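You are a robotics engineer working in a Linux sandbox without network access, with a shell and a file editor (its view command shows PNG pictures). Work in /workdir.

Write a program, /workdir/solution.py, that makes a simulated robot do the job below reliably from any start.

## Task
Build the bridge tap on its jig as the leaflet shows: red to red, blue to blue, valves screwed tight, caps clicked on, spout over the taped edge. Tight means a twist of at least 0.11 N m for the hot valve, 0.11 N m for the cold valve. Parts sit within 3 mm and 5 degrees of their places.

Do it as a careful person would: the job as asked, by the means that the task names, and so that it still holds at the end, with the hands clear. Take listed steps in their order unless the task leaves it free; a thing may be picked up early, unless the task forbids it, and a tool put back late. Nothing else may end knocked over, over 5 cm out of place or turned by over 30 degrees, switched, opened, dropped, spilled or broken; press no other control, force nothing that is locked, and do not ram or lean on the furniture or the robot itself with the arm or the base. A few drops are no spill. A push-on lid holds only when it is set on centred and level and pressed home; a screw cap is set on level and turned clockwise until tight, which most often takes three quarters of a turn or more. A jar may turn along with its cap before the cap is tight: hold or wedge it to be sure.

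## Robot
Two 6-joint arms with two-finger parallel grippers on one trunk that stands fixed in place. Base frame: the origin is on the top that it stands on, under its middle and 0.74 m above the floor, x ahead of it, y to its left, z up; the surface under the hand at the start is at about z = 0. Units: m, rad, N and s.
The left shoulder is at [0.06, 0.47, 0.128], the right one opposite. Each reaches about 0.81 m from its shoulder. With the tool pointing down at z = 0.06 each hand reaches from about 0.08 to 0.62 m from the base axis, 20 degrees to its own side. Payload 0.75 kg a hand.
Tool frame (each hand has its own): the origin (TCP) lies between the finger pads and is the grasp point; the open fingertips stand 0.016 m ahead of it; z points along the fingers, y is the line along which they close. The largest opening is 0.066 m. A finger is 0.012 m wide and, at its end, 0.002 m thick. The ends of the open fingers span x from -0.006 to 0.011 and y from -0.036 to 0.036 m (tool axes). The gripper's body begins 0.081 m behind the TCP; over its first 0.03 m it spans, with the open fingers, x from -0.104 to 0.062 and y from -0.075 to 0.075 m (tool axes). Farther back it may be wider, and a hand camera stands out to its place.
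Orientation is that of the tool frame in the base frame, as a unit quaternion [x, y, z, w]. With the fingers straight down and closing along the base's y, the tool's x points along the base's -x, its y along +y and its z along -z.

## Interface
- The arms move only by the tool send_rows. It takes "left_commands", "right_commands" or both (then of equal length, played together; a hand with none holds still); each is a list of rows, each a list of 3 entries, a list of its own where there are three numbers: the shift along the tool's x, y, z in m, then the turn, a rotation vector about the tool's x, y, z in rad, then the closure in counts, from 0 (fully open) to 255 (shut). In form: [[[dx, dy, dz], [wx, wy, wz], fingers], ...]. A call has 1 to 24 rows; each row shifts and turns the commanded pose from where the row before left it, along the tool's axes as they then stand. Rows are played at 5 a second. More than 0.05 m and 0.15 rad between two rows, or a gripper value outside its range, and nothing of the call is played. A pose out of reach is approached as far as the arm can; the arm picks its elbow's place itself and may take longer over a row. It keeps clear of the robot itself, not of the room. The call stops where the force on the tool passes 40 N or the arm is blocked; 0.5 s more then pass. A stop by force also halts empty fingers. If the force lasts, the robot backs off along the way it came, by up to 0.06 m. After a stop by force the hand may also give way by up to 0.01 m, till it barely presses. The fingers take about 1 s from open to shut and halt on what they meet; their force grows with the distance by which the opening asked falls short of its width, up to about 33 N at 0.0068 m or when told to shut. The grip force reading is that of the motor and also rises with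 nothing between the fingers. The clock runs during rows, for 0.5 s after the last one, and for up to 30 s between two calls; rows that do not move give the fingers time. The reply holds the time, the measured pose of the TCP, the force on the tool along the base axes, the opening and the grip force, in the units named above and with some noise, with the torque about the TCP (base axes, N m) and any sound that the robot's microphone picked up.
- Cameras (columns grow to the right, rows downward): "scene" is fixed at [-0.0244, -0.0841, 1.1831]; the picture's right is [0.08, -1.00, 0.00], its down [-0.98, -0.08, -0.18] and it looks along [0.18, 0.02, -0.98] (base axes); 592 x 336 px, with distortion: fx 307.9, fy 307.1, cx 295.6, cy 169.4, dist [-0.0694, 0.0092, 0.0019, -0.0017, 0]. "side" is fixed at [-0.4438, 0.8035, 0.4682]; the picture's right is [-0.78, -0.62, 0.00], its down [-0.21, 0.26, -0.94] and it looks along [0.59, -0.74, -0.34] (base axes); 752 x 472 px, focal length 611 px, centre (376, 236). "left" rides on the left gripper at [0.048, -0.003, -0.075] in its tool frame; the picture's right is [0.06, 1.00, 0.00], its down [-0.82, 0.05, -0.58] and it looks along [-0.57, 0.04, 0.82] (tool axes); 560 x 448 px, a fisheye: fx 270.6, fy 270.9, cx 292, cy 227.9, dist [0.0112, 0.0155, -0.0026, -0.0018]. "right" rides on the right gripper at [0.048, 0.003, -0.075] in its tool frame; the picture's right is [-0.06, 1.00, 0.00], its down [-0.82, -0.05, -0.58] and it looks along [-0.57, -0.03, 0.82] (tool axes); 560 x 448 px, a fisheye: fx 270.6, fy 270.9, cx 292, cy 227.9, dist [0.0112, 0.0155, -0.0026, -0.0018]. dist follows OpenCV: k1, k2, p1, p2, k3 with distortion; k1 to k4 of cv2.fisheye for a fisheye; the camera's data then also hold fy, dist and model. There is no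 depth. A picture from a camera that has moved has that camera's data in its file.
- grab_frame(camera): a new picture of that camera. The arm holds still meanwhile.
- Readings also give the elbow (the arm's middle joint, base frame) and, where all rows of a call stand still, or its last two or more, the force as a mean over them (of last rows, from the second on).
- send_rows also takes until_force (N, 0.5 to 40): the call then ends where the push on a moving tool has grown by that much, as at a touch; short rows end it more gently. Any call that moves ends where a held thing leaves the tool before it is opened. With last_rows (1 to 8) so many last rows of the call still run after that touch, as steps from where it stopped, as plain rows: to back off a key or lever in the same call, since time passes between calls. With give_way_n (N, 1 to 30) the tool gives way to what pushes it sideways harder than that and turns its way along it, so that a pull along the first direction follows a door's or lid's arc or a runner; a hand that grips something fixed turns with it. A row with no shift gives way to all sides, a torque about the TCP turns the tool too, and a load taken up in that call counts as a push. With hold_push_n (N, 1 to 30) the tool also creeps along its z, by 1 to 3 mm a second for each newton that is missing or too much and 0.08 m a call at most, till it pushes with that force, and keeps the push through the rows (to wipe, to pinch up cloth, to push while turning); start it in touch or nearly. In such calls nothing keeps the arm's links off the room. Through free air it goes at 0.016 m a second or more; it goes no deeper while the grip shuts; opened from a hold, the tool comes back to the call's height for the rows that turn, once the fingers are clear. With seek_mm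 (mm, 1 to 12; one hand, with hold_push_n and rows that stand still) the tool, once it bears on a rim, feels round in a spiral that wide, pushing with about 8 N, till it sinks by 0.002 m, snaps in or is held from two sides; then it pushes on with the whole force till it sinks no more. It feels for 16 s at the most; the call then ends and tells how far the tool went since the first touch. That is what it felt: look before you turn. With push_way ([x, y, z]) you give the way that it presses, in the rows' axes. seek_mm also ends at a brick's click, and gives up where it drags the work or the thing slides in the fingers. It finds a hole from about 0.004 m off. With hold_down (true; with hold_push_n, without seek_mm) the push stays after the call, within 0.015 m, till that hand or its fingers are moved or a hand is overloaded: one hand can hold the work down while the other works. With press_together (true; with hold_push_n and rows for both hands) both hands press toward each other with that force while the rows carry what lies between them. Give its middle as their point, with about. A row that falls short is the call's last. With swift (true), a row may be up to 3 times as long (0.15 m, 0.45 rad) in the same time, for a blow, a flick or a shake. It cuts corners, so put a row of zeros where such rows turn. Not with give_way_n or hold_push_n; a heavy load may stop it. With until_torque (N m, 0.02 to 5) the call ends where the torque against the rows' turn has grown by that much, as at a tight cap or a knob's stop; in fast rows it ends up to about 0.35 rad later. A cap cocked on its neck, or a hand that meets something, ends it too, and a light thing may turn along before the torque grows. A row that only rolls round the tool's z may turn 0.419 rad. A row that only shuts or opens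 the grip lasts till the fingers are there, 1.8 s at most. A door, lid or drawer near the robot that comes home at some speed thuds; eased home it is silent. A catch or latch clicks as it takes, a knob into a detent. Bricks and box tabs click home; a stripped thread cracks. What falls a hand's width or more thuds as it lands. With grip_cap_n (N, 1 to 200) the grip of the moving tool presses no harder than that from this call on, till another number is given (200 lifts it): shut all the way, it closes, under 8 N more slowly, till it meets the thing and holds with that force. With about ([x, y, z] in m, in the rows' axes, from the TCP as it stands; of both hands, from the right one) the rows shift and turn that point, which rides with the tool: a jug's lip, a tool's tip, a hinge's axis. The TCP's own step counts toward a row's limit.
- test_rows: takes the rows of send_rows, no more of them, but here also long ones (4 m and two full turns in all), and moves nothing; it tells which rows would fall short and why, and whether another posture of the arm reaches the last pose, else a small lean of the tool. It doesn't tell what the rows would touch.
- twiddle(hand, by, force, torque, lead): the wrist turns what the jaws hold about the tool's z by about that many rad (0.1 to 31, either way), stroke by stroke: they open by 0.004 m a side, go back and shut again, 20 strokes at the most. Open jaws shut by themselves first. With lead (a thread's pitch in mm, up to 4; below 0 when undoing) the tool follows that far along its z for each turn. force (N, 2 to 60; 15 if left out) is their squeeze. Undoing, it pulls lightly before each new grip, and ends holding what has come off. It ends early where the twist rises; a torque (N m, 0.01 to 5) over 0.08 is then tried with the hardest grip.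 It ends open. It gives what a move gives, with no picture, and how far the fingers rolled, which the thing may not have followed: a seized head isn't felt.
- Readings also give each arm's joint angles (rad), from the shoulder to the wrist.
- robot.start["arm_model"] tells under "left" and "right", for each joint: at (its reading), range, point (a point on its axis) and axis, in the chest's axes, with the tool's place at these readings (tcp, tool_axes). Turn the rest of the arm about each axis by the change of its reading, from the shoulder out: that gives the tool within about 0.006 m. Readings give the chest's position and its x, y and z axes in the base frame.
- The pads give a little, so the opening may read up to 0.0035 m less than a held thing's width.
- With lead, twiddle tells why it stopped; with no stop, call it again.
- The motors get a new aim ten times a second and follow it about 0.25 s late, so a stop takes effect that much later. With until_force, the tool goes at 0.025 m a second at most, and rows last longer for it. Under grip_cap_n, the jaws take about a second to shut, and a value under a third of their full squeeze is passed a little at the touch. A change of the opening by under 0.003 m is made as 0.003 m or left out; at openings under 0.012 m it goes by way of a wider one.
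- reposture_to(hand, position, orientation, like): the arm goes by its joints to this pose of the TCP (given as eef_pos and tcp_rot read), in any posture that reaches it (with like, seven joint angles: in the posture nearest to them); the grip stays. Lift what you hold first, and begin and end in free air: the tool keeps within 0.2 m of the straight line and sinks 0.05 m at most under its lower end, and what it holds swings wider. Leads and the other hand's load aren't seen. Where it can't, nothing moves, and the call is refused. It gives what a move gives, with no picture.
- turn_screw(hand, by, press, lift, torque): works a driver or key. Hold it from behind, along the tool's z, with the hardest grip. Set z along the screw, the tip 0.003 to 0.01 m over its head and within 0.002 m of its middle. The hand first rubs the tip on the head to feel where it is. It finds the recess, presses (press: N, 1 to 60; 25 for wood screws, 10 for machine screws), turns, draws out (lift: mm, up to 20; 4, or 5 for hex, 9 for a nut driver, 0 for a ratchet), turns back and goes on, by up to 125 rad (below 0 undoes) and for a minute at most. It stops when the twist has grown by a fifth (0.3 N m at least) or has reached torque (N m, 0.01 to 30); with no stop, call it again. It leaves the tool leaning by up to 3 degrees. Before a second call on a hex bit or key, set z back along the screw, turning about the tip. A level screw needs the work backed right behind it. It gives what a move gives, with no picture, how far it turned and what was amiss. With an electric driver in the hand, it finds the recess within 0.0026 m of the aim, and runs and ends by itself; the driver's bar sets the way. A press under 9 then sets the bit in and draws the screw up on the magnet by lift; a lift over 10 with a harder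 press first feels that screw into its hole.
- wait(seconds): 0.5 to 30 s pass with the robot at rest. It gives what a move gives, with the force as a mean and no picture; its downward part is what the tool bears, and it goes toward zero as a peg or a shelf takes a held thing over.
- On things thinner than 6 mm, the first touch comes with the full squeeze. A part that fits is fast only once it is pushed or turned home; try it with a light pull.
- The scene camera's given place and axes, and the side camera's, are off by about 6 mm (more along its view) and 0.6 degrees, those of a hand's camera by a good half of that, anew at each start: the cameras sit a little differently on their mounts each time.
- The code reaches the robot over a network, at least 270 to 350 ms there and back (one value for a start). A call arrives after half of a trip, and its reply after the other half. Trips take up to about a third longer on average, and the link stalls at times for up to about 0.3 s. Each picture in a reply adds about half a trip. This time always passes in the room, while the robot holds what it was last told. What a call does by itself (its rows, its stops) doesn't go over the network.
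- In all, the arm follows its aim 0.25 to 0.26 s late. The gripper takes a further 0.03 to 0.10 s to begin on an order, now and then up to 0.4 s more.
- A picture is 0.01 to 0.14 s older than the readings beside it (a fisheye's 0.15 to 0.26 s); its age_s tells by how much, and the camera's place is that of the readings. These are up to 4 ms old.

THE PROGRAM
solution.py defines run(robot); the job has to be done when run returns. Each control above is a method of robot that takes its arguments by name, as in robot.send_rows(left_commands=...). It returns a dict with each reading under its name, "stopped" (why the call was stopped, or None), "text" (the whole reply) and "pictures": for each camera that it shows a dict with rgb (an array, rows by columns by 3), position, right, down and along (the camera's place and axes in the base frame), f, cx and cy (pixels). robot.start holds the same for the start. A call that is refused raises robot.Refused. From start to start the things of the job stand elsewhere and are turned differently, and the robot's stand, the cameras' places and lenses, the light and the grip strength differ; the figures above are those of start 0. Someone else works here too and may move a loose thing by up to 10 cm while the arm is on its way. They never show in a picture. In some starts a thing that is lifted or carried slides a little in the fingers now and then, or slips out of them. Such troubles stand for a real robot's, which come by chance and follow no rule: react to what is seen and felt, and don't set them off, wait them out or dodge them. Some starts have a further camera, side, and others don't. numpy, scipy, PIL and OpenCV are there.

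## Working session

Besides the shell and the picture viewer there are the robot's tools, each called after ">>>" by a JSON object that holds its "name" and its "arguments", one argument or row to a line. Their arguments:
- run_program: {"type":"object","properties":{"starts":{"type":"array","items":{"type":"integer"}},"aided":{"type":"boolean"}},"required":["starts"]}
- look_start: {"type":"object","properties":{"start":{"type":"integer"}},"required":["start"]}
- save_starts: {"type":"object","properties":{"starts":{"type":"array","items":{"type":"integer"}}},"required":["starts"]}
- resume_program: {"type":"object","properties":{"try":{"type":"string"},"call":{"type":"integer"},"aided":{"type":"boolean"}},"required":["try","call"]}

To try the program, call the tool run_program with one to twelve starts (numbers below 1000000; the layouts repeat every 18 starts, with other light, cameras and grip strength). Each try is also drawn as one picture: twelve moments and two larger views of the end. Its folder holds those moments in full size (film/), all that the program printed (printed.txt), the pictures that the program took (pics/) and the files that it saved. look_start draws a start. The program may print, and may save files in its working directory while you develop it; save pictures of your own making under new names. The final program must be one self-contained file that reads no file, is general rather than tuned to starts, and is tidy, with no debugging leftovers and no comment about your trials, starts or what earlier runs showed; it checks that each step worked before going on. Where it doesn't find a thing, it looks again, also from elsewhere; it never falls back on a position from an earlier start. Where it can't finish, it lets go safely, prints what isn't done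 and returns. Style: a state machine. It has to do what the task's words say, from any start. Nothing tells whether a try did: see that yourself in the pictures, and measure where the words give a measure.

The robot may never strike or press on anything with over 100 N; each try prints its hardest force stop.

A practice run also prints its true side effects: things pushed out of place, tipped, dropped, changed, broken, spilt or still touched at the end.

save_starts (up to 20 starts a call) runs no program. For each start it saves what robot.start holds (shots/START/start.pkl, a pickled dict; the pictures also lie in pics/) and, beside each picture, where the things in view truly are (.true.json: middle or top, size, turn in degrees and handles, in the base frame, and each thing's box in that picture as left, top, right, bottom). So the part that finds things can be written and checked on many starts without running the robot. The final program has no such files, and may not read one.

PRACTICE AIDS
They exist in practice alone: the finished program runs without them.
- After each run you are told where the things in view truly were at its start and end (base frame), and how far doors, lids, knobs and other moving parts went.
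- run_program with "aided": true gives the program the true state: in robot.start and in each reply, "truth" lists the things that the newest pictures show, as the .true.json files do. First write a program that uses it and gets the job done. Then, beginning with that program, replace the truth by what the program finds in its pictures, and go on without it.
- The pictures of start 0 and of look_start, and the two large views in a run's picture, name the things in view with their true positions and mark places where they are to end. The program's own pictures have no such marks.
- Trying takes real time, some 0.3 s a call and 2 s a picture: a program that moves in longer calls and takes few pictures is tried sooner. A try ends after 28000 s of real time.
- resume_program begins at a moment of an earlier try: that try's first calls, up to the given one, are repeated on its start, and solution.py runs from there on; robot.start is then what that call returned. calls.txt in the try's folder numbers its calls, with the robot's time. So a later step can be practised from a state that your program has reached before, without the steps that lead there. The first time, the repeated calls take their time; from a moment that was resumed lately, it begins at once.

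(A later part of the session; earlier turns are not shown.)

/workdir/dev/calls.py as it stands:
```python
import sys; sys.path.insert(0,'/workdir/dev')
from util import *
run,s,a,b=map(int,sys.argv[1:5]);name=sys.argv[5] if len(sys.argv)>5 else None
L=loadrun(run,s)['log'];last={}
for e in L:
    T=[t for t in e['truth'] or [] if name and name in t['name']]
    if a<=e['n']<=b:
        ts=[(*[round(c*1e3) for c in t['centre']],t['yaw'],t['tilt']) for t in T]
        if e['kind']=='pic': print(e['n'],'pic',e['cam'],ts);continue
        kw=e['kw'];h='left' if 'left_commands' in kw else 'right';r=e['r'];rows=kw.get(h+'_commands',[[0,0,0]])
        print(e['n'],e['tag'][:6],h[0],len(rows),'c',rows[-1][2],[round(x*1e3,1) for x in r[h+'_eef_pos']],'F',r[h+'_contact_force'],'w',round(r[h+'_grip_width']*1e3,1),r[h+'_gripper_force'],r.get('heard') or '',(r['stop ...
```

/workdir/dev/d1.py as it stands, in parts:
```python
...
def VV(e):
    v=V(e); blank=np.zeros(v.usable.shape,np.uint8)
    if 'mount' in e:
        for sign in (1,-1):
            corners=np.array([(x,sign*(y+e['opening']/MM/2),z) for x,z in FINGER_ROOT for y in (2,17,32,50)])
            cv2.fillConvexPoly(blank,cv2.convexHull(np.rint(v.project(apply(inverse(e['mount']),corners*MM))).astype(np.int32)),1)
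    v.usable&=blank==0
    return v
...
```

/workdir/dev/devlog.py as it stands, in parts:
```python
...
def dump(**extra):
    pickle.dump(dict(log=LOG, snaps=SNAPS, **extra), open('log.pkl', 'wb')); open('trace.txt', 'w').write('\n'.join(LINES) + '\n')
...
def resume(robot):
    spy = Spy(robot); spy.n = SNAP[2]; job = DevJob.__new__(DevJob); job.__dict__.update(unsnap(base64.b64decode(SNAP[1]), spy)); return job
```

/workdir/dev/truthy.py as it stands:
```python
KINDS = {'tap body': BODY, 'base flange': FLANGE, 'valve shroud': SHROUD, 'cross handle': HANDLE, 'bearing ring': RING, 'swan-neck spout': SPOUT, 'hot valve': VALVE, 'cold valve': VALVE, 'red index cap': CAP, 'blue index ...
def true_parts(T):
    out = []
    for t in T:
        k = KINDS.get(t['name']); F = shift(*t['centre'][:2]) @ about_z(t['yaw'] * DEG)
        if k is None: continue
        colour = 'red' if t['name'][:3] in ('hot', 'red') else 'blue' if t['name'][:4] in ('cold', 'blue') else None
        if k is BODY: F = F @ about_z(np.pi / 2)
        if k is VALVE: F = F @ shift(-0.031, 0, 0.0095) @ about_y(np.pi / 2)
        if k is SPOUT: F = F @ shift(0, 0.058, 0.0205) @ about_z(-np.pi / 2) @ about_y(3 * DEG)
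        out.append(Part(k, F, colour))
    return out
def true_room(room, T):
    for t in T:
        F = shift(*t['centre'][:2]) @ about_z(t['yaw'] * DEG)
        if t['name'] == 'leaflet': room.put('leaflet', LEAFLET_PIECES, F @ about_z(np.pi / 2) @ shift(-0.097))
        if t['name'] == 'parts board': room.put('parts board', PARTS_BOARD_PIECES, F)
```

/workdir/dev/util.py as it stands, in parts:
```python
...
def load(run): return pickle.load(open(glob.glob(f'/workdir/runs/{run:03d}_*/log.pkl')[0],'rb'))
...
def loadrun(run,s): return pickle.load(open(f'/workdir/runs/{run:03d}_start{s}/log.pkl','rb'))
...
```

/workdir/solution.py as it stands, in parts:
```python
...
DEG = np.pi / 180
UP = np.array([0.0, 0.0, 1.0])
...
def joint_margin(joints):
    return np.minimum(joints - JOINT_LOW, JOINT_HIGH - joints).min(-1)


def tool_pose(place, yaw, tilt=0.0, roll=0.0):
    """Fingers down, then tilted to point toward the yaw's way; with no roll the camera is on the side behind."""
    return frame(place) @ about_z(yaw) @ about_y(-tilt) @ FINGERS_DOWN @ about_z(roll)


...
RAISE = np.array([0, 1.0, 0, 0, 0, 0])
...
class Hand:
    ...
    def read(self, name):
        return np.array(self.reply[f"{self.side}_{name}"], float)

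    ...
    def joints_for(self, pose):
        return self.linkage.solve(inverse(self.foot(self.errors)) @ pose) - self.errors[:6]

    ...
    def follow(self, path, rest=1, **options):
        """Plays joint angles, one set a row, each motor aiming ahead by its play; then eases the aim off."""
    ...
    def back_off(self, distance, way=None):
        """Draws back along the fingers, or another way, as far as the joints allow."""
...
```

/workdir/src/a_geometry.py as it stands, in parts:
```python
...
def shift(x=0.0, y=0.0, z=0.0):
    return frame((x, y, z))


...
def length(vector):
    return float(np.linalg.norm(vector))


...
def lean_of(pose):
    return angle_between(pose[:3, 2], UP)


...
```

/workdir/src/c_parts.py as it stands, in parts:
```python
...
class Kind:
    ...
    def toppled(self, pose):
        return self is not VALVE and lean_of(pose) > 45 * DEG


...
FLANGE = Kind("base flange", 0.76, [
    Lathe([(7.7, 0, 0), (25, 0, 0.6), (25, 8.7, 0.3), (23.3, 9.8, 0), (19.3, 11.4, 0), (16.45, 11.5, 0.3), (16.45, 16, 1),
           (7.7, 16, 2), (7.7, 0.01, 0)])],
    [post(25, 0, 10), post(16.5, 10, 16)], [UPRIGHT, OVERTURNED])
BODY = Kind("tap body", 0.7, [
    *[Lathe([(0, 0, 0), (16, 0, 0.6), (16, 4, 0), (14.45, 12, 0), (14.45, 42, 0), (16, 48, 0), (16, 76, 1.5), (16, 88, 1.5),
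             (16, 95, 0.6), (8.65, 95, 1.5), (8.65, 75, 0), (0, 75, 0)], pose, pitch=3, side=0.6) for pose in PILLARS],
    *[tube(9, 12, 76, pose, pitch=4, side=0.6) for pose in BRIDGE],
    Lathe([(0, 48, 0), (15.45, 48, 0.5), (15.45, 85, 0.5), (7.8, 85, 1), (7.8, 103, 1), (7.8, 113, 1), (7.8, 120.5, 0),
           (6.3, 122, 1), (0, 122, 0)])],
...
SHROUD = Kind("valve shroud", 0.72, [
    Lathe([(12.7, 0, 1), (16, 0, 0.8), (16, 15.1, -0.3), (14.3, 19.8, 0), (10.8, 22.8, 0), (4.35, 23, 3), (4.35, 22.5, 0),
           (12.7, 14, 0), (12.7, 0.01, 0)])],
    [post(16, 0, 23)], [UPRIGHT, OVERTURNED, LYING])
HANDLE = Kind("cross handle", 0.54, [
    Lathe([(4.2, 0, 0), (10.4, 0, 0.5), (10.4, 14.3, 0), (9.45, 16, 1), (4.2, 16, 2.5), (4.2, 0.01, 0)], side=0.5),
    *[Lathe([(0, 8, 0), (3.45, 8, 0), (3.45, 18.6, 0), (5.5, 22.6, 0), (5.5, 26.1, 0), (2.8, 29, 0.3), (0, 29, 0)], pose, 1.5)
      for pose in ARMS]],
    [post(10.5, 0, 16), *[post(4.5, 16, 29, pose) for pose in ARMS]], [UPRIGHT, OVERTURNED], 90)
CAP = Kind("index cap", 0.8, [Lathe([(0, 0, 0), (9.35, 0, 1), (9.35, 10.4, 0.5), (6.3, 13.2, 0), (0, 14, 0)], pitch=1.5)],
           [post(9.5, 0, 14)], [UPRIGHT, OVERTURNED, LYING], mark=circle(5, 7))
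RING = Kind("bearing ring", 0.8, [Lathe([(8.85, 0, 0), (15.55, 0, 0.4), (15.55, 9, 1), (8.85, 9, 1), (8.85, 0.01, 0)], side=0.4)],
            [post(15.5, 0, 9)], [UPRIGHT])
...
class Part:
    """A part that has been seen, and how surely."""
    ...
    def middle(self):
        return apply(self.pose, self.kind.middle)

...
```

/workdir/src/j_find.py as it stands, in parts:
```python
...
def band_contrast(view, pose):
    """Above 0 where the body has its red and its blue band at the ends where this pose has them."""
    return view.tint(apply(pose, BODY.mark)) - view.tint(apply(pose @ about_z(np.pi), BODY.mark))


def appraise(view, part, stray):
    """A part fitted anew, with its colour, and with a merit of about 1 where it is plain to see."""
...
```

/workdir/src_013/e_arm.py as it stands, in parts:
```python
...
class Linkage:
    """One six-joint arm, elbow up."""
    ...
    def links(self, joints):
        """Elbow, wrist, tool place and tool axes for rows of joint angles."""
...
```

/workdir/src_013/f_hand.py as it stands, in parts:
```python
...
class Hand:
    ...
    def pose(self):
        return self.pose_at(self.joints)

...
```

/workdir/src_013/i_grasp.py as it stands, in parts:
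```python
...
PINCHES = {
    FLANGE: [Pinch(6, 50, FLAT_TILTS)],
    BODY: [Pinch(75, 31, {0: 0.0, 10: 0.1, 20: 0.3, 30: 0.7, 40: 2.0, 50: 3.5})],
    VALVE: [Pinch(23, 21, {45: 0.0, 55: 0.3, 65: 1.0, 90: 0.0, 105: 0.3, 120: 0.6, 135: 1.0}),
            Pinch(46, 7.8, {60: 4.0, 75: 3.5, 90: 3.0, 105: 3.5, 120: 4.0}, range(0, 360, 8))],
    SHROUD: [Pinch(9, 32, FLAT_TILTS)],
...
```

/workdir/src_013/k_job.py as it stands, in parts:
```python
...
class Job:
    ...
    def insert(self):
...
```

```bash
cd /workdir; grep -n -A28 "plan:tap body" runs/013_start48/trace.txt | cut -c1-230 | head -60; python3 dev/calls.py 13 48 137 156 body | cut -c1-200; for d in runs/01[123]_*; do echo -n "$d "; grep -A1 "plan:tap body" $d/trace.txt | grep tilt | head -2 | tr '\n' ' '; echo; done
```

```text
96:[123 t=283] plan:tap body
97-  left tilt 10 price 0.3 final True w 31+15
98-[123 t=283] approach:tap body
99-  #128 fit tap body 0.66 n=366 sur=0.9 d=[ 2.3  2.9 -0.2] r=[-0.2 -0.1 -0.3]
100-[128 t=299] grasp:tap body
101-  settle 2x [-0.4  1.6 -5.6] [-0.1  0.9  1. ] [-0.2 -0.1  0.1]
102-  settle 3x [0.4 1.9 2.8] [-0.3 -0.7  0.9] [-0.6  0.1 -0.2]
103-  width 30.4 F [-5.8  5.7 -8.3]
104-[137 t=313] bring:tap body
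105-  #138 {} ['stops so far: 1', 'stopped in row 5 (left hand): the arm was blocked'] F=[1.9, -1.3, -4.2] w=0.0304 z=0.1261
106-  TROUBLE the left arm did not arrive (stopped in row 5 (left hand): the arm was blocked; the commanded pose is now the measured one)
107-[138 t=316] recover:tap body
108-  #139 {} ['stops so far: 1'] F=[-7.3, 6.3, -9.0] w=0.0304 z=0.1349
109-[139 t=317] bring:tap body
110-  #140 {} ['stops so far: 2', 'stopped in row 5 (left hand): the arm was blocked'] F=[-0.7, 1.0, -5.9] w=0.0304 z=0.1353
111-  TROUBLE the left arm did not arrive (stopped in row 5 (left hand): the arm was blocked; the commanded pose is now the measured one)
112-[140 t=319] recover:tap body
113-  #141 {} ['stops so far: 2'] F=[-5.4, 4.4, -8.2] w=0.0304 z=0.1428
114-[141 t=321] bring:tap body
115-  #142 {} ['stops so far: 3', 'stopped in row 5 (left hand): the arm was blocked'] F=[1.3, -0.7, -4.0] w=0.0304 z=0.1423
116-  TROUBLE the left arm did not arrive (stopped in row 5 (left hand): the arm was blocked; the commanded pose is now the measured one)
117-[142 t=323] recover:tap body
118-  #143 {} ['stops so far: 3'] F=[2.2, -2.1, -4.3] w=0.0304 z=0.15
119-[143 t=324] bring:tap body
120-  #144 {} ['stops so far: 4', 'stopped in row 6 (left hand): the arm was blocked'] F=[1.7, -0.9, -4.7] w=0.0304 z=0.1254
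121-  TROUBLE the left arm did not arrive (stopped in row 6 (left hand): the arm was blocked; the commanded pose is now the measured one)
122-[144 t=326] recover:tap body
123-  #145 {} ['stops so far: 4'] F=[-5.3, 6.6, -7.5] w=0.0304 z=0.1363
124-[145 t=328] bring:tap body
137 grasp: l 4 c 255 [489.7, 91.6, 122.5] F [-5.8, 5.7, -8.3] w 30.4 32.3   [(488, 91, 96, -83.0, 0)]
138 bring: l 12 c 255 [488.5, 91.5, 126.1] F [1.9, -1.3, -4.2] w 30.4 31.7  stopped in row 5 (left hand): the arm was blocked; the comma [(487, 91, 99, -83.0, 1)]
139 recove l 4 c 255 [488.2, 92.5, 134.9] F [-7.3, 6.3, -9.0] w 30.4 31.9   [(486, 92, 108, -83.0, 2)]
140 bring: l 12 c 255 [488.5, 92.1, 135.3] F [-0.7, 1.0, -5.9] w 30.4 32.2  stopped in row 5 (left hand): the arm was blocked; the comma [(487, 92, 109, -83.0, 2)]
141 recove l 4 c 255 [487.8, 92.6, 142.8] F [-5.4, 4.4, -8.2] w 30.4 32.2   [(486, 93, 116, -83.0, 3)]
142 bring: l 12 c 255 [488.1, 92.6, 142.3] F [1.3, -0.7, -4.0] w 30.4 32.0  stopped in row 5 (left hand): the arm was blocked; the comma [(486, 93, 116, -83.0, 3)]
143 recove l 4 c 255 [487.2, 93.5, 150.0] F [2.2, -2.1, -4.3] w 30.4 32.1   [(485, 94, 124, -83.0, 5)]
144 bring: l 12 c 255 [403.2, 33.4, 125.4] F [1.7, -0.9, -4.7] w 30.4 32.0  stopped in row 6 (left hand): the arm was blocked; the comma [(400, 35, 100, -85.0, 5)]
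145 recove l 4 c 255 [393.0, 25.9, 136.3] F [-5.3, 6.6, -7.5] w 30.4 32.1   [(390, 28, 111, -86.0, 6)]
146 bring: l 11 c 255 [380.5, 21.4, 116.8] F [-6.3, 8.4, -7.0] w 30.4 32.5  stopped in row 5 (left hand): the arm was blocked; the comma [(378, 23, 91, -86.0, 1)]
147 recove l 4 c 255 [381.2, 20.9, 128.5] F [-6.4, 7.8, -7.9] w 30.4 31.9   [(378, 22, 103, -86.0, 1)]
148 bring: l 11 c 255 [377.1, 21.1, 116.5] F [-7.0, 8.8, -7.7] w 30.4 31.3  stopped in row 5 (left hand): the arm was blocked; the comma [(375, 23, 91, -88.0, 1)]
149 finish l 15 c 255 [438.0, 334.8, 261.0] F [5.1, -1.9, -3.1] w 30.4 31.8   [(435, 336, 235, -57.0, 2)]
150 finish l 14 c 255 [278.7, 517.6, 296.8] F [2.9, 1.2, -3.4] w 30.4 32.4   [(275, 519, 271, -29.0, 5)]
runs/011_start0 
runs/011_start1 
runs/011_start2 
runs/012_start21   left tilt 0 price 0.7 final True w 31+15 
runs/012_start23 
runs/012_start25   left tilt 20 price 1.0 final True w 31+15 
runs/012_start26   left tilt 10 price 0.5 final True w 31+15   left tilt 10 price 0.5 final True w 31+15 
runs/012_start27   left tilt 10 price 0.7 final True w 31+15 
runs/012_start28   left tilt 0 price 0.3 final True w 31+15 
runs/012_start32   left tilt 0 price 0.1 final True w 31+15 
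runs/012_start34   left tilt 20 price 0.9 final True w 31+15 
runs/013_start36   left tilt 0 price 0.1 final True w 31+15 
runs/013_start37   left tilt 10 price 0.4 final True w 31+15 
runs/013_start38   left tilt 10 price 0.8 final True w 31+15 
runs/013_start39   left tilt 0 price 0.7 final True w 31+15 
runs/013_start40   left tilt 0 price 0.2 final True w 31+15 
runs/013_start41   left tilt 10 price 0.3 final True w 31+15 
runs/013_start42   left tilt 0 price 0.5 final True w 31+15 
runs/013_start44   left tilt 10 price 0.5 final True w 31+15 
runs/013_start47   left tilt 10 price 0.4 final True w 31+15 
runs/013_start48   left tilt 10 price 0.3 final True w 31+15 
runs/013_start51   left tilt 10 price 0.3 final True w 31+15 
runs/013_start52   left tilt 10 price 0.8 final True w 31+15 
```

```bash
cd /workdir; cat > /tmp/x.py <<'E'
import sys; sys.path.insert(0,'/workdir/dev')
from lib import *
st=pickle.load(open('/workdir/shots/0/start.pkl','rb'));K=Linkage(st['arm_model']['left'],np.array(st['chest position']))
def row(e):
    r=e['r'];q=np.delete(r['left_joint angles'],2);el,w,p,_=K.links(q);f=lambda x:length((x[0]-K.shoulder)[:2])
    return q,f(el),f(w),f(p),r['left_eef_pos'][2]
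for f in sorted(glob.glob('/workdir/runs/01[23]_*/log.pkl')):
    L=[e for e in pickle.load(open(f,'rb'))['log'] if e['kind']=='send_rows' and e['tag'].endswith('tap body') and 'left_commands' in e['kw']]
    g=[e for e in L if e['tag'].startswith('grasp')];b=[e for e in L if e['tag'].startswith('bring')];i=[e for e in L if e['tag'].startswith('insert')]
    if not b: continue
    a,c,d=row(g[-2]),row(g[-1]),row(b[-1])
    print(f.split('/')[-2],'pick el %.3f wr %.3f tcp %.3f'%a[1:4],'lift %.1f'%((c[4]-a[4])*1e3),'F',g[-1]['r']['left_contact_force'],'| over seat el %.3f wr %.3f tcp %.3f z %.3f'%d[1:5],b[-1]['r']['left_contact_force'])
L=loadrun(13,48)['log']
for e in L:
    if 134<e['n']<151 and e['kind']=='send_rows': q,*r=row(e);print(e['n'],q,np.round(r,3))
E
python3 /tmp/x.py
```

```text
012_start21 pick el 0.064 wr 0.202 tcp 0.205 lift 38.2 F [-0.1, -0.5, -8.9] | over seat el 0.136 wr 0.436 tcp 0.436 z 0.192 [-2.4, 4.5, -8.3]
012_start25 pick el 0.007 wr 0.263 tcp 0.252 lift 38.6 F [0.0, -0.4, -9.5] | over seat el 0.227 wr 0.524 tcp 0.562 z 0.183 [-3.3, 7.9, -8.5]
012_start26 pick el 0.086 wr 0.352 tcp 0.365 lift 37.5 F [1.6, -1.1, -8.0] | over seat el 0.215 wr 0.513 tcp 0.530 z 0.182 [-1.5, 2.9, -7.3]
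012_start27 pick el 0.043 wr 0.219 tcp 0.253 lift 35.5 F [0.9, -0.4, -8.6] | over seat el 0.231 wr 0.527 tcp 0.554 z 0.183 [-0.8, 1.3, -5.9]
012_start28 pick el 0.052 wr 0.315 tcp 0.311 lift 37.1 F [0.7, -0.7, -9.2] | over seat el 0.191 wr 0.490 tcp 0.480 z 0.189 [-3.0, 4.5, -8.6]
012_start32 pick el 0.136 wr 0.413 tcp 0.417 lift 33.7 F [0.4, -0.6, -8.8] | over seat el 0.168 wr 0.467 tcp 0.470 z 0.191 [-0.2, 2.0, -5.8]
012_start34 pick el 0.176 wr 0.456 tcp 0.418 lift 36.7 F [0.5, -0.5, -9.4] | over seat el 0.221 wr 0.518 tcp 0.553 z 0.203 [1.7, -3.6, -3.0]
013_start36 pick el 0.085 wr 0.354 tcp 0.350 lift 36.8 F [0.8, -0.5, -9.0] | over seat el 0.190 wr 0.489 tcp 0.481 z 0.189 [-0.1, -0.4, -4.9]
013_start37 pick el 0.017 wr 0.277 tcp 0.302 lift 38.9 F [0.2, -0.4, -8.4] | over seat el 0.233 wr 0.527 tcp 0.556 z 0.190 [-3.3, 7.4, -9.5]
013_start38 pick el 0.041 wr 0.221 tcp 0.244 lift 35.7 F [0.3, -0.4, -9.7] | over seat el 0.234 wr 0.529 tcp 0.543 z 0.182 [-5.1, 8.1, -9.7]
013_start39 pick el 0.064 wr 0.202 tcp 0.205 lift 38.8 F [1.3, -0.6, -8.7] | over seat el 0.137 wr 0.436 tcp 0.438 z 0.191 [-1.0, 0.8, -6.1]
013_start40 pick el 0.008 wr 0.270 tcp 0.262 lift 37.6 F [1.3, 0.3, -8.6] | over seat el 0.193 wr 0.492 tcp 0.481 z 0.185 [-3.1, 5.8, -7.8]
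013_start41 pick el 0.142 wr 0.418 tcp 0.438 lift 34.2 F [0.8, 0.0, -9.5] | over seat el 0.212 wr 0.510 tcp 0.541 z 0.187 [-3.5, 6.2, -7.6]
013_start42 pick el 0.028 wr 0.234 tcp 0.238 lift 39.3 F [1.1, -0.2, -8.7] | over seat el 0.186 wr 0.486 tcp 0.485 z 0.183 [-2.3, 5.1, -8.0]
013_start44 pick el 0.100 wr 0.368 tcp 0.381 lift 37.8 F [0.3, -0.3, -8.8] | over seat el 0.215 wr 0.513 tcp 0.531 z 0.179 [1.9, -2.8, -4.9]
013_start47 pick el 0.082 wr 0.348 tcp 0.366 lift 37.8 F [-0.4, -0.8, -8.7] | over seat el 0.231 wr 0.526 tcp 0.547 z 0.184 [-0.7, 2.1, -7.0]
013_start48 pick el 0.242 wr 0.541 tcp 0.574 lift 34.8 F [-5.8, 5.7, -8.3] | over seat el 0.265 wr 0.563 tcp 0.549 z 0.117 [-7.0, 8.8, -7.7]
013_start51 pick el 0.137 wr 0.413 tcp 0.445 lift 32.6 F [0.7, 0.3, -8.9] | over seat el 0.221 wr 0.518 tcp 0.551 z 0.188 [0.4, -1.5, -4.3]
013_start52 pick el 0.165 wr 0.446 tcp 0.421 lift 36.7 F [-0.2, -0.5, -8.6] | over seat el 0.235 wr 0.530 tcp 0.551 z 0.180 [1.1, -3.2, -2.9]
135 [ 0.698  0.719  0.953  0.075  1.302 -0.23 ] [0.242 0.541 0.574 0.088]
136 [ 0.698  0.719  0.955  0.073  1.304 -0.23 ] [0.242 0.541 0.574 0.088]
137 [ 0.698  0.719  0.834  0.07   1.438 -0.222] [0.242 0.542 0.572 0.122]
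138 [ 0.7    0.717  0.827  0.068  1.449 -0.22 ] [0.242 0.542 0.572 0.126]
139 [ 0.7    0.74   0.754  0.066  1.52  -0.218] [0.246 0.545 0.571 0.135]
140 [ 0.7    0.738  0.757  0.066  1.517 -0.218] [0.246 0.545 0.571 0.135]
141 [ 0.7    0.775  0.66   0.066  1.602 -0.215] [0.252 0.55  0.571 0.143]
142 [ 0.7    0.775  0.663  0.066  1.599 -0.215] [0.252 0.55  0.571 0.142]
143 [ 0.7    0.817  0.557  0.065  1.689 -0.209] [0.259 0.554 0.569 0.15 ]
144 [ 0.894  0.808  0.654  0.033  1.684 -0.082] [0.258 0.556 0.555 0.125]
145 [ 0.915  0.859  0.52   0.035  1.789 -0.073] [0.266 0.561 0.555 0.136]
146 [ 0.944  0.836  0.632  0.016  1.723 -0.059] [0.262 0.561 0.551 0.117]
147 [ 0.942  0.89   0.49   0.019  1.827 -0.061] [0.271 0.565 0.552 0.128]
148 [ 0.953  0.85   0.606  0.01   1.752 -0.061] [0.265 0.563 0.549 0.116]
149 [ 0.326  0.19   1.216  0.035  1.785 -0.141] [0.115 0.411 0.401 0.261]
150 [-0.262 -0.414  1.751  0.054  1.817 -0.241] [0.066 0.226 0.223 0.297]
```

```bash
cd /workdir; cat dev/mkexp.py; cat dev/exp5.py; grep -n "bring:tap body" runs/013_start37/trace.txt; grep -n -B1 -A3 "grasp:tap body" runs/013_start37/trace.txt | cut -c1-150; sed -n 1,5p runs/013_start37/calls.txt
```

```text
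# usage: mkexp.py run start call expfile  -> solution.py that resumes with calibrated hands (for runs without snapshots)
import sys,pickle,base64,glob,numpy as np
from util import *
run,s,call,exp=int(sys.argv[1]),int(sys.argv[2]),int(sys.argv[3]),sys.argv[4]
D=loadrun(run,s);L=D['log'];st=pickle.load(open(f'/workdir/shots/{s}/start.pkl','rb'))
st={k:v for k,v in st.items() if k!='truth'}
st['pictures']={k:{**p,'rgb':np.zeros((8,8,3),np.uint8)} for k,p in st['pictures'].items()}
err={}
for e in L:
    if 'errors' in e and e['n']>40: err[e['cam']]=e['errors']
blob=base64.b64encode(pickle.dumps(dict(start=st,errors=err,jig=D['jig']))).decode()
src=''.join(open(f).read() for f in sorted(glob.glob('/workdir/src/[a-z]_*.py')))+open('devlog.py').read()+open('truthy.py').read()
src+=f'''
import base64
SAVED=pickle.loads(base64.b64decode("{blob}"))
def resumed(robot):
    spy=Spy(robot);now=robot.start;spy.start=SAVED['start'];job=Job(spy);job.jig=SAVED['jig'];job.room.put('jig',JIG_PIECES,job.jig)
    for h in job.hands:
        h.errors=SAVED['errors'][h.side];h.reply=now;h.joints=h.linkage.solve(h.read_pose());h.closure=int(255*(1-h.opening/FULL_OPENING))
    return job
'''+open(exp).read()+'''
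def run(robot):
    try: experiment(resumed(robot))
    except Exception as e: say(traceback.format_exc()[-900:]); print('ENDED', repr(e))
    dump()
'''
open('/workdir/solution.py','w').write(src);compile(src,'s','exec')
def run(robot):
    global JOINT_PLAY, EASE
    job=Job(Spy(robot));true_room(job.room,robot.start['truth']);res=[]
    job.room.put('all',[box((-100,700),(-400,400),(0,130))])
    for p in true_parts(robot.start['truth']): job.place(p,p.pose)
    rng=np.random.default_rng(int(robot.start['left_eef_pos'][0]*1e4))
    PS=[[4.5,21,11,4.5,7.5,4.5],[2.5,21,7,2,4,1.5],[1.5,21,5.5,1,3,0.5]]
    try:
      for h in job.hands: job.park(h)
      for h in job.hands:
        job.use(h);k=0
        while k<15:
            side=np.sign(h.linkage.shoulder[1]);p=np.array([rng.uniform(0.2,0.36),side*rng.uniform(-0.05,0.17),rng.uniform(0.17,0.2)])
            g=tool_pose(p,np.arctan2(*(p-h.linkage.shoulder)[1::-1])+rng.uniform(-0.5,0.5),rng.choice([0,0,10,20,50])*DEG)
            if joint_margin(h.joints_for(shift(z=0.03)@g))<0.05: continue
            v=k%3;JOINT_PLAY=np.array(PS[v])*1e-3;k+=1
            try: h.travel(shift(z=0.025)@g)
            except Trouble: continue
            pt=(0,0,0.02);E=[];err=lambda g:(apply(h.pose,pt)-apply(g,pt))*1e3
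            E.append(err(shift(z=0.025)@g));h.glide(g,0.008);E.append(err(g));n=[]
            for i in range(4):
                n.append(h.correction(g,pt,(0.4,2,1,2))*1e3);q=h.joints;h.settle(g,pt,(0.4,2,1,2),1);E.append(err(g));n.append((h.joints-q)*1e3)
            g2=shift(z=-0.009)@g;n.append(h.correction(g2,pt,(0.4,2,1,2))*1e3);q=h.joints;h.settle(g2,pt,(0.4,2,1,2),1);E.append(err(g2));n.append((h.joints-q)*1e3)
            res.append(dict(v=v,E=np.array(E),n=np.array(n),side=h.side,lean=turn_vector(h.pose[:3,:3]@g[:3,:3].T)/DEG))
    except Exception as e: say(traceback.format_exc()[-900:]); print('ENDED', repr(e))
    dump(res=res)
100-  #124 fit tap body 0.67 n=375 sur=0.6 d=[ 0.7 -2.7 -0.2] r=[-0.  -0.1 -0. ]
101:[124 t=290] grasp:tap body
102-  settle 1x [0.4 1.2 2.2] [ 0.5 -0.3 -0.6] [-0.2  0.1 -0.2]
103-  settle 2x [ 0.7 -0.3  1.4] [-0.7 -0.  -0.5] [ 0.4  0.3 -0.4]
104-  width 30.4 F [ 0.2 -0.4 -8.4]
1 2.5 s send_rows
2 4.9 s send_rows
3 5.3 s grab_frame
4 14.7 s send_rows
5 18.1 s send_rows
```

```bash
cd /workdir; cat > dev/mkres.py <<'E'
# usage: mkres.py run start call devfile [state] -> solution.py that resumes from the snapshot taken at that call
import sys,base64,glob; sys.path.insert(0,'/workdir/dev')
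from util import *
run,s,call,dev=int(sys.argv[1]),int(sys.argv[2]),int(sys.argv[3]),sys.argv[4]
S=loadrun(run,s)['snaps']
if call not in S: print([(k,v[0]) for k,v in S.items() if abs(k-call)<25]);sys.exit(1)
name,blob=S[call];name=sys.argv[5] if len(sys.argv)>5 else name
src=''.join(open(f).read() for f in sorted(glob.glob('/workdir/src/[a-z]_*.py'))+['/workdir/dev/'+f for f in ['devlog.py','truthy.py',*dev.split('+')]])
src+=f'\nSNAP=({name!r},{base64.b64encode(blob).decode()!r},{call})\n'
open('/workdir/solution.py','w').write(src);compile(src,'s','exec');print('resumes at',name)
E
cat > dev/exp6.py <<'E'
class DevJob(Job): pass
def run(robot):
    job=resume(robot);h=job.hand;np.set_printoptions(precision=3)
    def where():
        el,w,p,_=h.linkage.links(h.joints);return np.array([length((x[0]-h.linkage.shoulder)[:2]) for x in (el,w,p)]+[p[0,2]])
    try:
        for tilt in (10,30,45):
            for reach in (0.40,0.46,0.49,0.52,0.55,0.58):
                if reach-0.2*np.sin(tilt*DEG)<0.36: continue
                yaw=-50*DEG;g=lambda z:tool_pose(h.linkage.shoulder*[1,1,0]+[reach*np.cos(yaw),reach*np.sin(yaw),z],yaw,tilt*DEG)
                q=h.joints_for(g(0.2))
                if joint_margin(q)<0: continue
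                if tilt==10 and reach==0.40: h.back_off(0.1,UP)
                q[5]=h.joints[5];stop=h.follow(np.linspace(h.joints,q,14)[1:]);a=where();q0=h.joints.copy()
                stop2=h.follow(np.linspace(q0,q0-0.1*RAISE,5)[1:]);d=h.joints[1]-q0[1]
                stop3=h.follow(np.linspace(h.joints,h.joints-0.1*RAISE,11)[1:]);d2=h.joints[1]-q0[1]-d
                print(tilt,reach,a,bool(stop),'raise %.3f %s slow %.3f %s'%(d,bool(stop2),d2,bool(stop3)),h.read('contact_force'),h.opening)
                if d2>-0.02: break
            q=h.joints_for(tool_pose(h.linkage.shoulder*[1,1,0]+[0.4*np.cos(yaw),0.4*np.sin(yaw),0.3],yaw,30*DEG));q[5]=h.joints[5]
            h.follow(np.linspace(h.joints,h.joints*[1,1,1,1,0,1]+[0,0,0.0,0,0.9,0],8)[1:]);print('back',h.follow(np.linspace(h.joints,q,16)[1:]),where())
    except Exception as e: print(traceback.format_exc()[-900:])
    dump()
E
grep -n -A12 "grasp:tap body" runs/013_start37/trace.txt | cut -c1-100 | grep "^[0-9]*.\["; python3 dev/mkres.py 13 37 132 exp6.py
```

```text
101:[124 t=290] grasp:tap body
105-[133 t=308] align:tap body
111-[136 t=313] enter:tap body
[(109, 'enter'), (112, 'insert'), (119, 'check'), (120, 'approach'), (124, 'grasp'), (131, 'bring'), (133, 'align'), (136, 'enter'), (140, 'insert'), (144, 'check'), (145, 'approach'), (151, 'grasp')]
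```

```bash
cd /workdir; python3 dev/mkres.py 13 37 131 exp6.py
```

```text
resumes at bring
```

>>> {"name": "resume_program", "arguments": {
  "try": "013_start37",
  "call": 131,
  "aided": true
}}

```text
start 37: the program ran to its end; ended at 445 s after 46 calls; force stops 0; side effects: bt body is still touched; picture: runs/014_start37/film.png
truly, at the start (base frame, m): tap body middle [0.278, 0.263, 0.061], turned -105.0 degrees; base flange middle [0.094, 0.309, 0.008], turned -166.0 degrees; valve shroud middle [0.379, -0.091, 0.012], turned -111.0 degrees; cross handle middle [0.023, -0.287, 0.008], turned -113.0 degrees; base flange middle [0.11, 0.228, 0.008], turned 43.0 degrees; valve shroud middle [0.403, 0.275, 0.012], turned -37.0 degrees; cross handle middle [0.169, -0.352, 0.008], turned -167.0 degrees; bearing ring middle [0.015, 0.127, 0.005], turned -149.0 degrees; swan-neck spout middle [0.312, -0.395, 0.116], turned -90.0 degrees; hot valve middle [0.367, -0.17, 0.01], turned -177.0 degrees; red index cap middle [0.134, 0.035, 0.007], turned 23.0 degrees; cold valve middle [0.423, -0.485, 0.01], turned 175.0 degrees; blue index cap middle [0.139, -0.287, 0.007], turned 44.0 degrees; parts board middle [0.33, -0.34, 0.025], turned -90.0 degrees
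truly, at the end (base frame, m): tap body middle [0.322, 0.166, 0.277], turned -114.0 degrees; base flange middle [0.24, 0.04, 0.038], turned -91.0 degrees; valve shroud middle [0.379, -0.091, 0.012], turned -111.0 degrees; cross handle middle [0.023, -0.287, 0.008], turned -113.0 degrees; base flange middle [0.24, -0.14, 0.038], turned -150.0 degrees; valve shroud middle [0.403, 0.275, 0.012], turned -37.0 degrees; cross handle middle [0.169, -0.352, 0.008], turned -167.0 degrees; bearing ring middle [0.015, 0.127, 0.005], turned -149.0 degrees; swan-neck spout middle [0.312, -0.395, 0.116], turned -90.0 degrees; hot valve middle [0.367, -0.17, 0.01], turned -177.0 degrees; red index cap middle [0.134, 0.035, 0.007], turned 23.0 degrees; cold valve middle [0.423, -0.485, 0.01], turned 175.0 degrees; blue index cap middle [0.139, -0.287, 0.007], turned 44.0 degrees; parts board middle [0.33, -0.34, 0.025], turned -90.0 degrees; leaflet middle [0.557, -0.021, 0.133], turned -92.0 degrees; mug middle [0.6, -0.65, 0.048], turned -160.0 degrees
10 0.4 [0.069 0.368 0.4   0.199] False raise -0.092 False slow -0.102 False [ 1.6 -2.5 -6.7] 0.0304
10 0.46 [0.127 0.427 0.459 0.201] False raise -0.096 False slow -0.097 False [ 4. -4. -3.] 0.0304
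10 0.49 [0.156 0.456 0.49  0.202] False raise -0.098 False slow -0.102 False [ 4.3 -4.4 -2.8] 0.0304
10 0.52 [0.188 0.487 0.52  0.197] False raise -0.102 False slow -0.094 False [ 1.8 -2.1 -6.8] 0.0304
10 0.55 [0.221 0.515 0.549 0.203] False raise -0.093 False slow -0.106 False [ 1.5 -0.5 -7.6] 0.0304
back None [0.002 0.295 0.397 0.302]
30 0.46 [0.067 0.362 0.461 0.198] False raise -0.095 False slow -0.101 False [ 3.  -3.8 -3.7] 0.0304
30 0.49 [0.094 0.391 0.49  0.201] False raise -0.097 False slow -0.102 False [ 3.1 -3.2 -3.7] 0.0304
30 0.52 [0.124 0.422 0.52  0.198] False raise -0.092 False slow -0.110 False [ 3.2 -3.9 -3.8] 0.0304
30 0.55 [0.153 0.452 0.55  0.199] False raise -0.098 False slow -0.102 False [ 4.4 -4.6 -2.9] 0.0304
30 0.58 [0.182 0.482 0.581 0.201] False raise -0.092 False slow -0.110 False [ 3.9 -3.6 -4.8] 0.0304
back None [0.002 0.296 0.397 0.299]
45 0.52 [0.094 0.383 0.523 0.198] False raise -0.099 False slow -0.104 False [ 2.9 -3.5 -5.1] 0.0304
45 0.55 [0.119 0.41  0.549 0.194] False raise -0.100 False slow -0.101 False [ 2.4 -3.1 -4.2] 0.0304
45 0.58 [0.145 0.44  0.579 0.197] False raise -0.095 False slow -0.106 False [ 3.9 -5.3 -4.1] 0.0304
back None [0.002 0.295 0.395 0.3  ]
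```

```bash
cd /workdir; grep -H "TRUTH swan" runs/013_*/trace.txt | cut -c10-190; cat > dev/d13.py <<'E'
import sys; sys.path.insert(0,'/workdir/dev')
from d1 import *
KN={k.name:k for k in PINCHES}
S=[e for e in pickle.load(open('/workdir/dev/surveys.pkl','rb')) if e['tag'].startswith('approach') and e.get('fits')]
out=[]
for e in S[int(sys.argv[1])::2]:
    f=e['fits'][0];k=KN[f['name']];v=VV(e);pose=v.pose@f['pose']
    if pose[2,3]>0.028: continue
    p=appraise(v,Part(k,v.pose@f['guess']),8);alt=[]
    if k.span<0.04:
        for q in (FLANGE,SHROUD,CAP,RING,HANDLE):
            for st in q.stances:
                if (q is k and not q.toppled(st)) or abs(st[2,2])<0.5: continue
                a=appraise(v,Part(q,shift(*p.middle[:2])@st),5);alt.append((round(a.merit,2),q.name,round(lean_of(st)/DEG)))
    out.append((k.name,e['run'][4:],e['n'],round(p.merit,2),round(f['score']/k.clarity,2),p.colour,e['tag'],max(alt,default=None),band_contrast(v,p.pose) if k is BODY else 0))
pickle.dump(out,open(f'/tmp/d13_{sys.argv[1]}.pkl','wb'))
E
export OMP_NUM_THREADS=1 OPENBLAS_NUM_THREADS=1; python3 dev/d13.py 0 & python3 dev/d13.py 1; wait; python3 - <<'E'
import pickle,numpy as np
R=sum((pickle.load(open(f'/tmp/d13_{i}.pkl','rb')) for i in (0,1)),[])
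for k in sorted({r[0] for r in R}):
    a=[r for r in R if r[0]==k];print(k,len(a),'merit',sorted(r[3] for r in a)[:5],np.median([r[3] for r in a]),'score',sorted(r[4] for r in a)[:4],'margin',sorted((round(r[3]-r[7][0],2),r[7][1][-6:],r[7][2]) for r in a if r[7])[:4], 'bands',sorted(round(r[8],2) for r in a if r[8]))
print([r[:7] for r in R if r[5] and r[5] not in r[6]])
E
```

```text
start37/trace.txt:  TRUTH swan-neck spout [183. -50. 235.] [0.136, 0.333] yaw -90.0 tilt 2 seen [-0.3 -0.4 -0.6 -0.5  1.8  8.9] revisit
start37/trace.txt:  TRUTH swan-neck spout [183. -50. 235.] [0.136, 0.333] yaw -90.0 tilt 2 seen [-0.3 -0.5 -1.7 -0.2  1.9 -2.3] choose
start38/trace.txt:  TRUTH swan-neck spout [283.   0. 235.] [0.136, 0.333] yaw -90.0 tilt 2 seen [-0.1 -0.3 -1.4 -0.2  2.2 -3.9] revisit
start38/trace.txt:  TRUTH swan-neck spout [283.   0. 235.] [0.136, 0.333] yaw -90.0 tilt 2 seen [ -0.4  -0.1  -0.   -0.5   2.  -16.9] plan
start38/trace.txt:  TRUTH swan-neck spout [284.   0. 235.] [0.136, 0.333] yaw -91.0 tilt 2 seen [ 0.  -0.2 -2.3  1.5  1.   5.8] revisit
start38/trace.txt:  TRUTH swan-neck spout [284.   0. 235.] [0.136, 0.333] yaw -91.0 tilt 2 seen [-0.2 -0.1 -2.1  0.4  2.1 -0.7] choose
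start40/trace.txt:  TRUTH swan-neck spout [233.  49. 235.] [0.136, 0.333] yaw -90.0 tilt 2 seen [-0.1 -0.4  0.1  0.6  2.4  0.8] choose
start41/trace.txt:  TRUTH swan-neck spout [283.   0. 235.] [0.136, 0.333] yaw -90.0 tilt 2 seen [ 0.4  0.1  0.3 -1.2 -1.  13.2] revisit
start41/trace.txt:  TRUTH swan-neck spout [283.   0. 235.] [0.136, 0.333] yaw -90.0 tilt 2 seen [-0.3 -0.4 -1.2 -0.5  2.  -9.1] plan
start41/trace.txt:  TRUTH swan-neck spout [285. -11. 235.] [0.137, 0.333] yaw -80.0 tilt 2 seen [-0.2 -0.4 -1.4 -0.2  1.9  9.8] revisit
start41/trace.txt:  TRUTH swan-neck spout [285. -11. 235.] [0.137, 0.333] yaw -80.0 tilt 2 seen [-0.5 -0.4 -1.8 -0.5  1.7  9.6] plan
start41/trace.txt:  TRUTH swan-neck spout [283.   0. 235.] [0.136, 0.333] yaw -90.0 tilt 2 seen [ 0.3  0.  -0.8  2.2  0.5  4. ] revisit
start41/trace.txt:  TRUTH swan-neck spout [283.   0. 235.] [0.136, 0.333] yaw -90.0 tilt 2 seen [-0.4 -0.2 -1.8 -0.1  2.1  0.1] choose
start42/trace.txt:  TRUTH swan-neck spout [233.  50. 235.] [0.136, 0.333] yaw -90.0 tilt 2 seen [-0.1 -0.2 -0.1 -0.2  1.9 -2.5] choose
start44/trace.txt:  TRUTH swan-neck spout [233.   0. 235.] [0.136, 0.333] yaw -89.0 tilt 2 seen [-0.2 -0.4 -1.4  0.2  2.4 -0.6] choose
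start47/trace.txt:  TRUTH swan-neck spout [284.   0. 235.] [0.136, 0.333] yaw -90.0 tilt 2 seen [-0.4 -0.3 -1.6  0.1  2.1 -0.5] choose
start51/trace.txt:  TRUTH swan-neck spout [283.   0. 235.] [0.136, 0.333] yaw -90.0 tilt 2 seen [-0.4 -0.1 -1.   0.2  2.   4.4] revisit
start51/trace.txt:  TRUTH swan-neck spout [283.   0. 235.] [0.136, 0.333] yaw -90.0 tilt 2 seen [-0.4 -0.2 -1.6 -0.2  2.  -0.6] choose
start52/trace.txt:  TRUTH swan-neck spout [284.  -2. 235.] [0.137, 0.333] yaw -88.0 tilt 2 seen [-0.3 -0.2 -1.5 -0.1  2.1  0.7] choose
base flange 25 merit [0.91, 0.92, 0.92, 0.96, 0.96] 1.01 score [0.91, 0.92, 0.92, 0.96] margin [(0.17, 'flange', 180), (0.3, 'flange', 180), (0.31, 'flange', 180), (0.37, 'flange', 180)] bands []
bearing ring 9 merit [1.03, 1.08, 1.1, 1.1, 1.12] 1.12 score [1.03, 1.08, 1.11, 1.12] margin [(0.56, 'shroud', 0), (0.61, 'shroud', 0), (0.62, 'shroud', 0), (0.65, 'shroud', 0)] bands []
cross handle 25 merit [0.67, 0.75, 0.83, 0.84, 0.84] 0.95 score [0.76, 0.77, 0.84, 0.85] margin [(0.14, 'handle', 180), (0.19, 'handle', 180), (0.28, 'handle', 180), (0.29, 'handle', 180)] bands []
index cap 18 merit [1.05, 1.08, 1.08, 1.08, 1.1] 1.1 score [1.06, 1.08, 1.08, 1.1] margin [(0.04, 'ex cap', 180), (0.06, 'ex cap', 180), (0.08, 'ex cap', 180), (0.08, 'ex cap', 180)] bands []
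spout 9 merit [0.73, 0.77, 0.8, 0.84, 0.85] 0.85 score [0.88, 0.88, 0.93, 0.94] margin [] bands []
tap body 12 merit [0.93, 0.98, 1.05, 1.08, 1.09] 1.1 score [0.94, 0.95, 0.97, 1.01] margin [] bands [0.24, 0.26, 0.28, 0.28, 0.3, 0.3, 0.31, 0.35, 0.35, 0.35, 0.4, 0.52]
valve 35 merit [0.27, 0.28, 0.29, 0.29, 0.3] 1.04 score [0.41, 0.43, 0.44, 0.47] margin [(-0.05, 'shroud', 0), (-0.03, 'shroud', 0), (0.02, 'shroud', 0), (0.02, 'shroud', 0)] bands []
valve shroud 20 merit [0.46, 0.82, 0.83, 0.87, 0.9] 0.995 score [0.71, 0.95, 0.99, 1.0] margin [(-0.47, 'shroud', 180), (0.46, 'g ring', 0), (0.48, 'handle', 0), (0.49, 'g ring', 0)] bands []
[]
```

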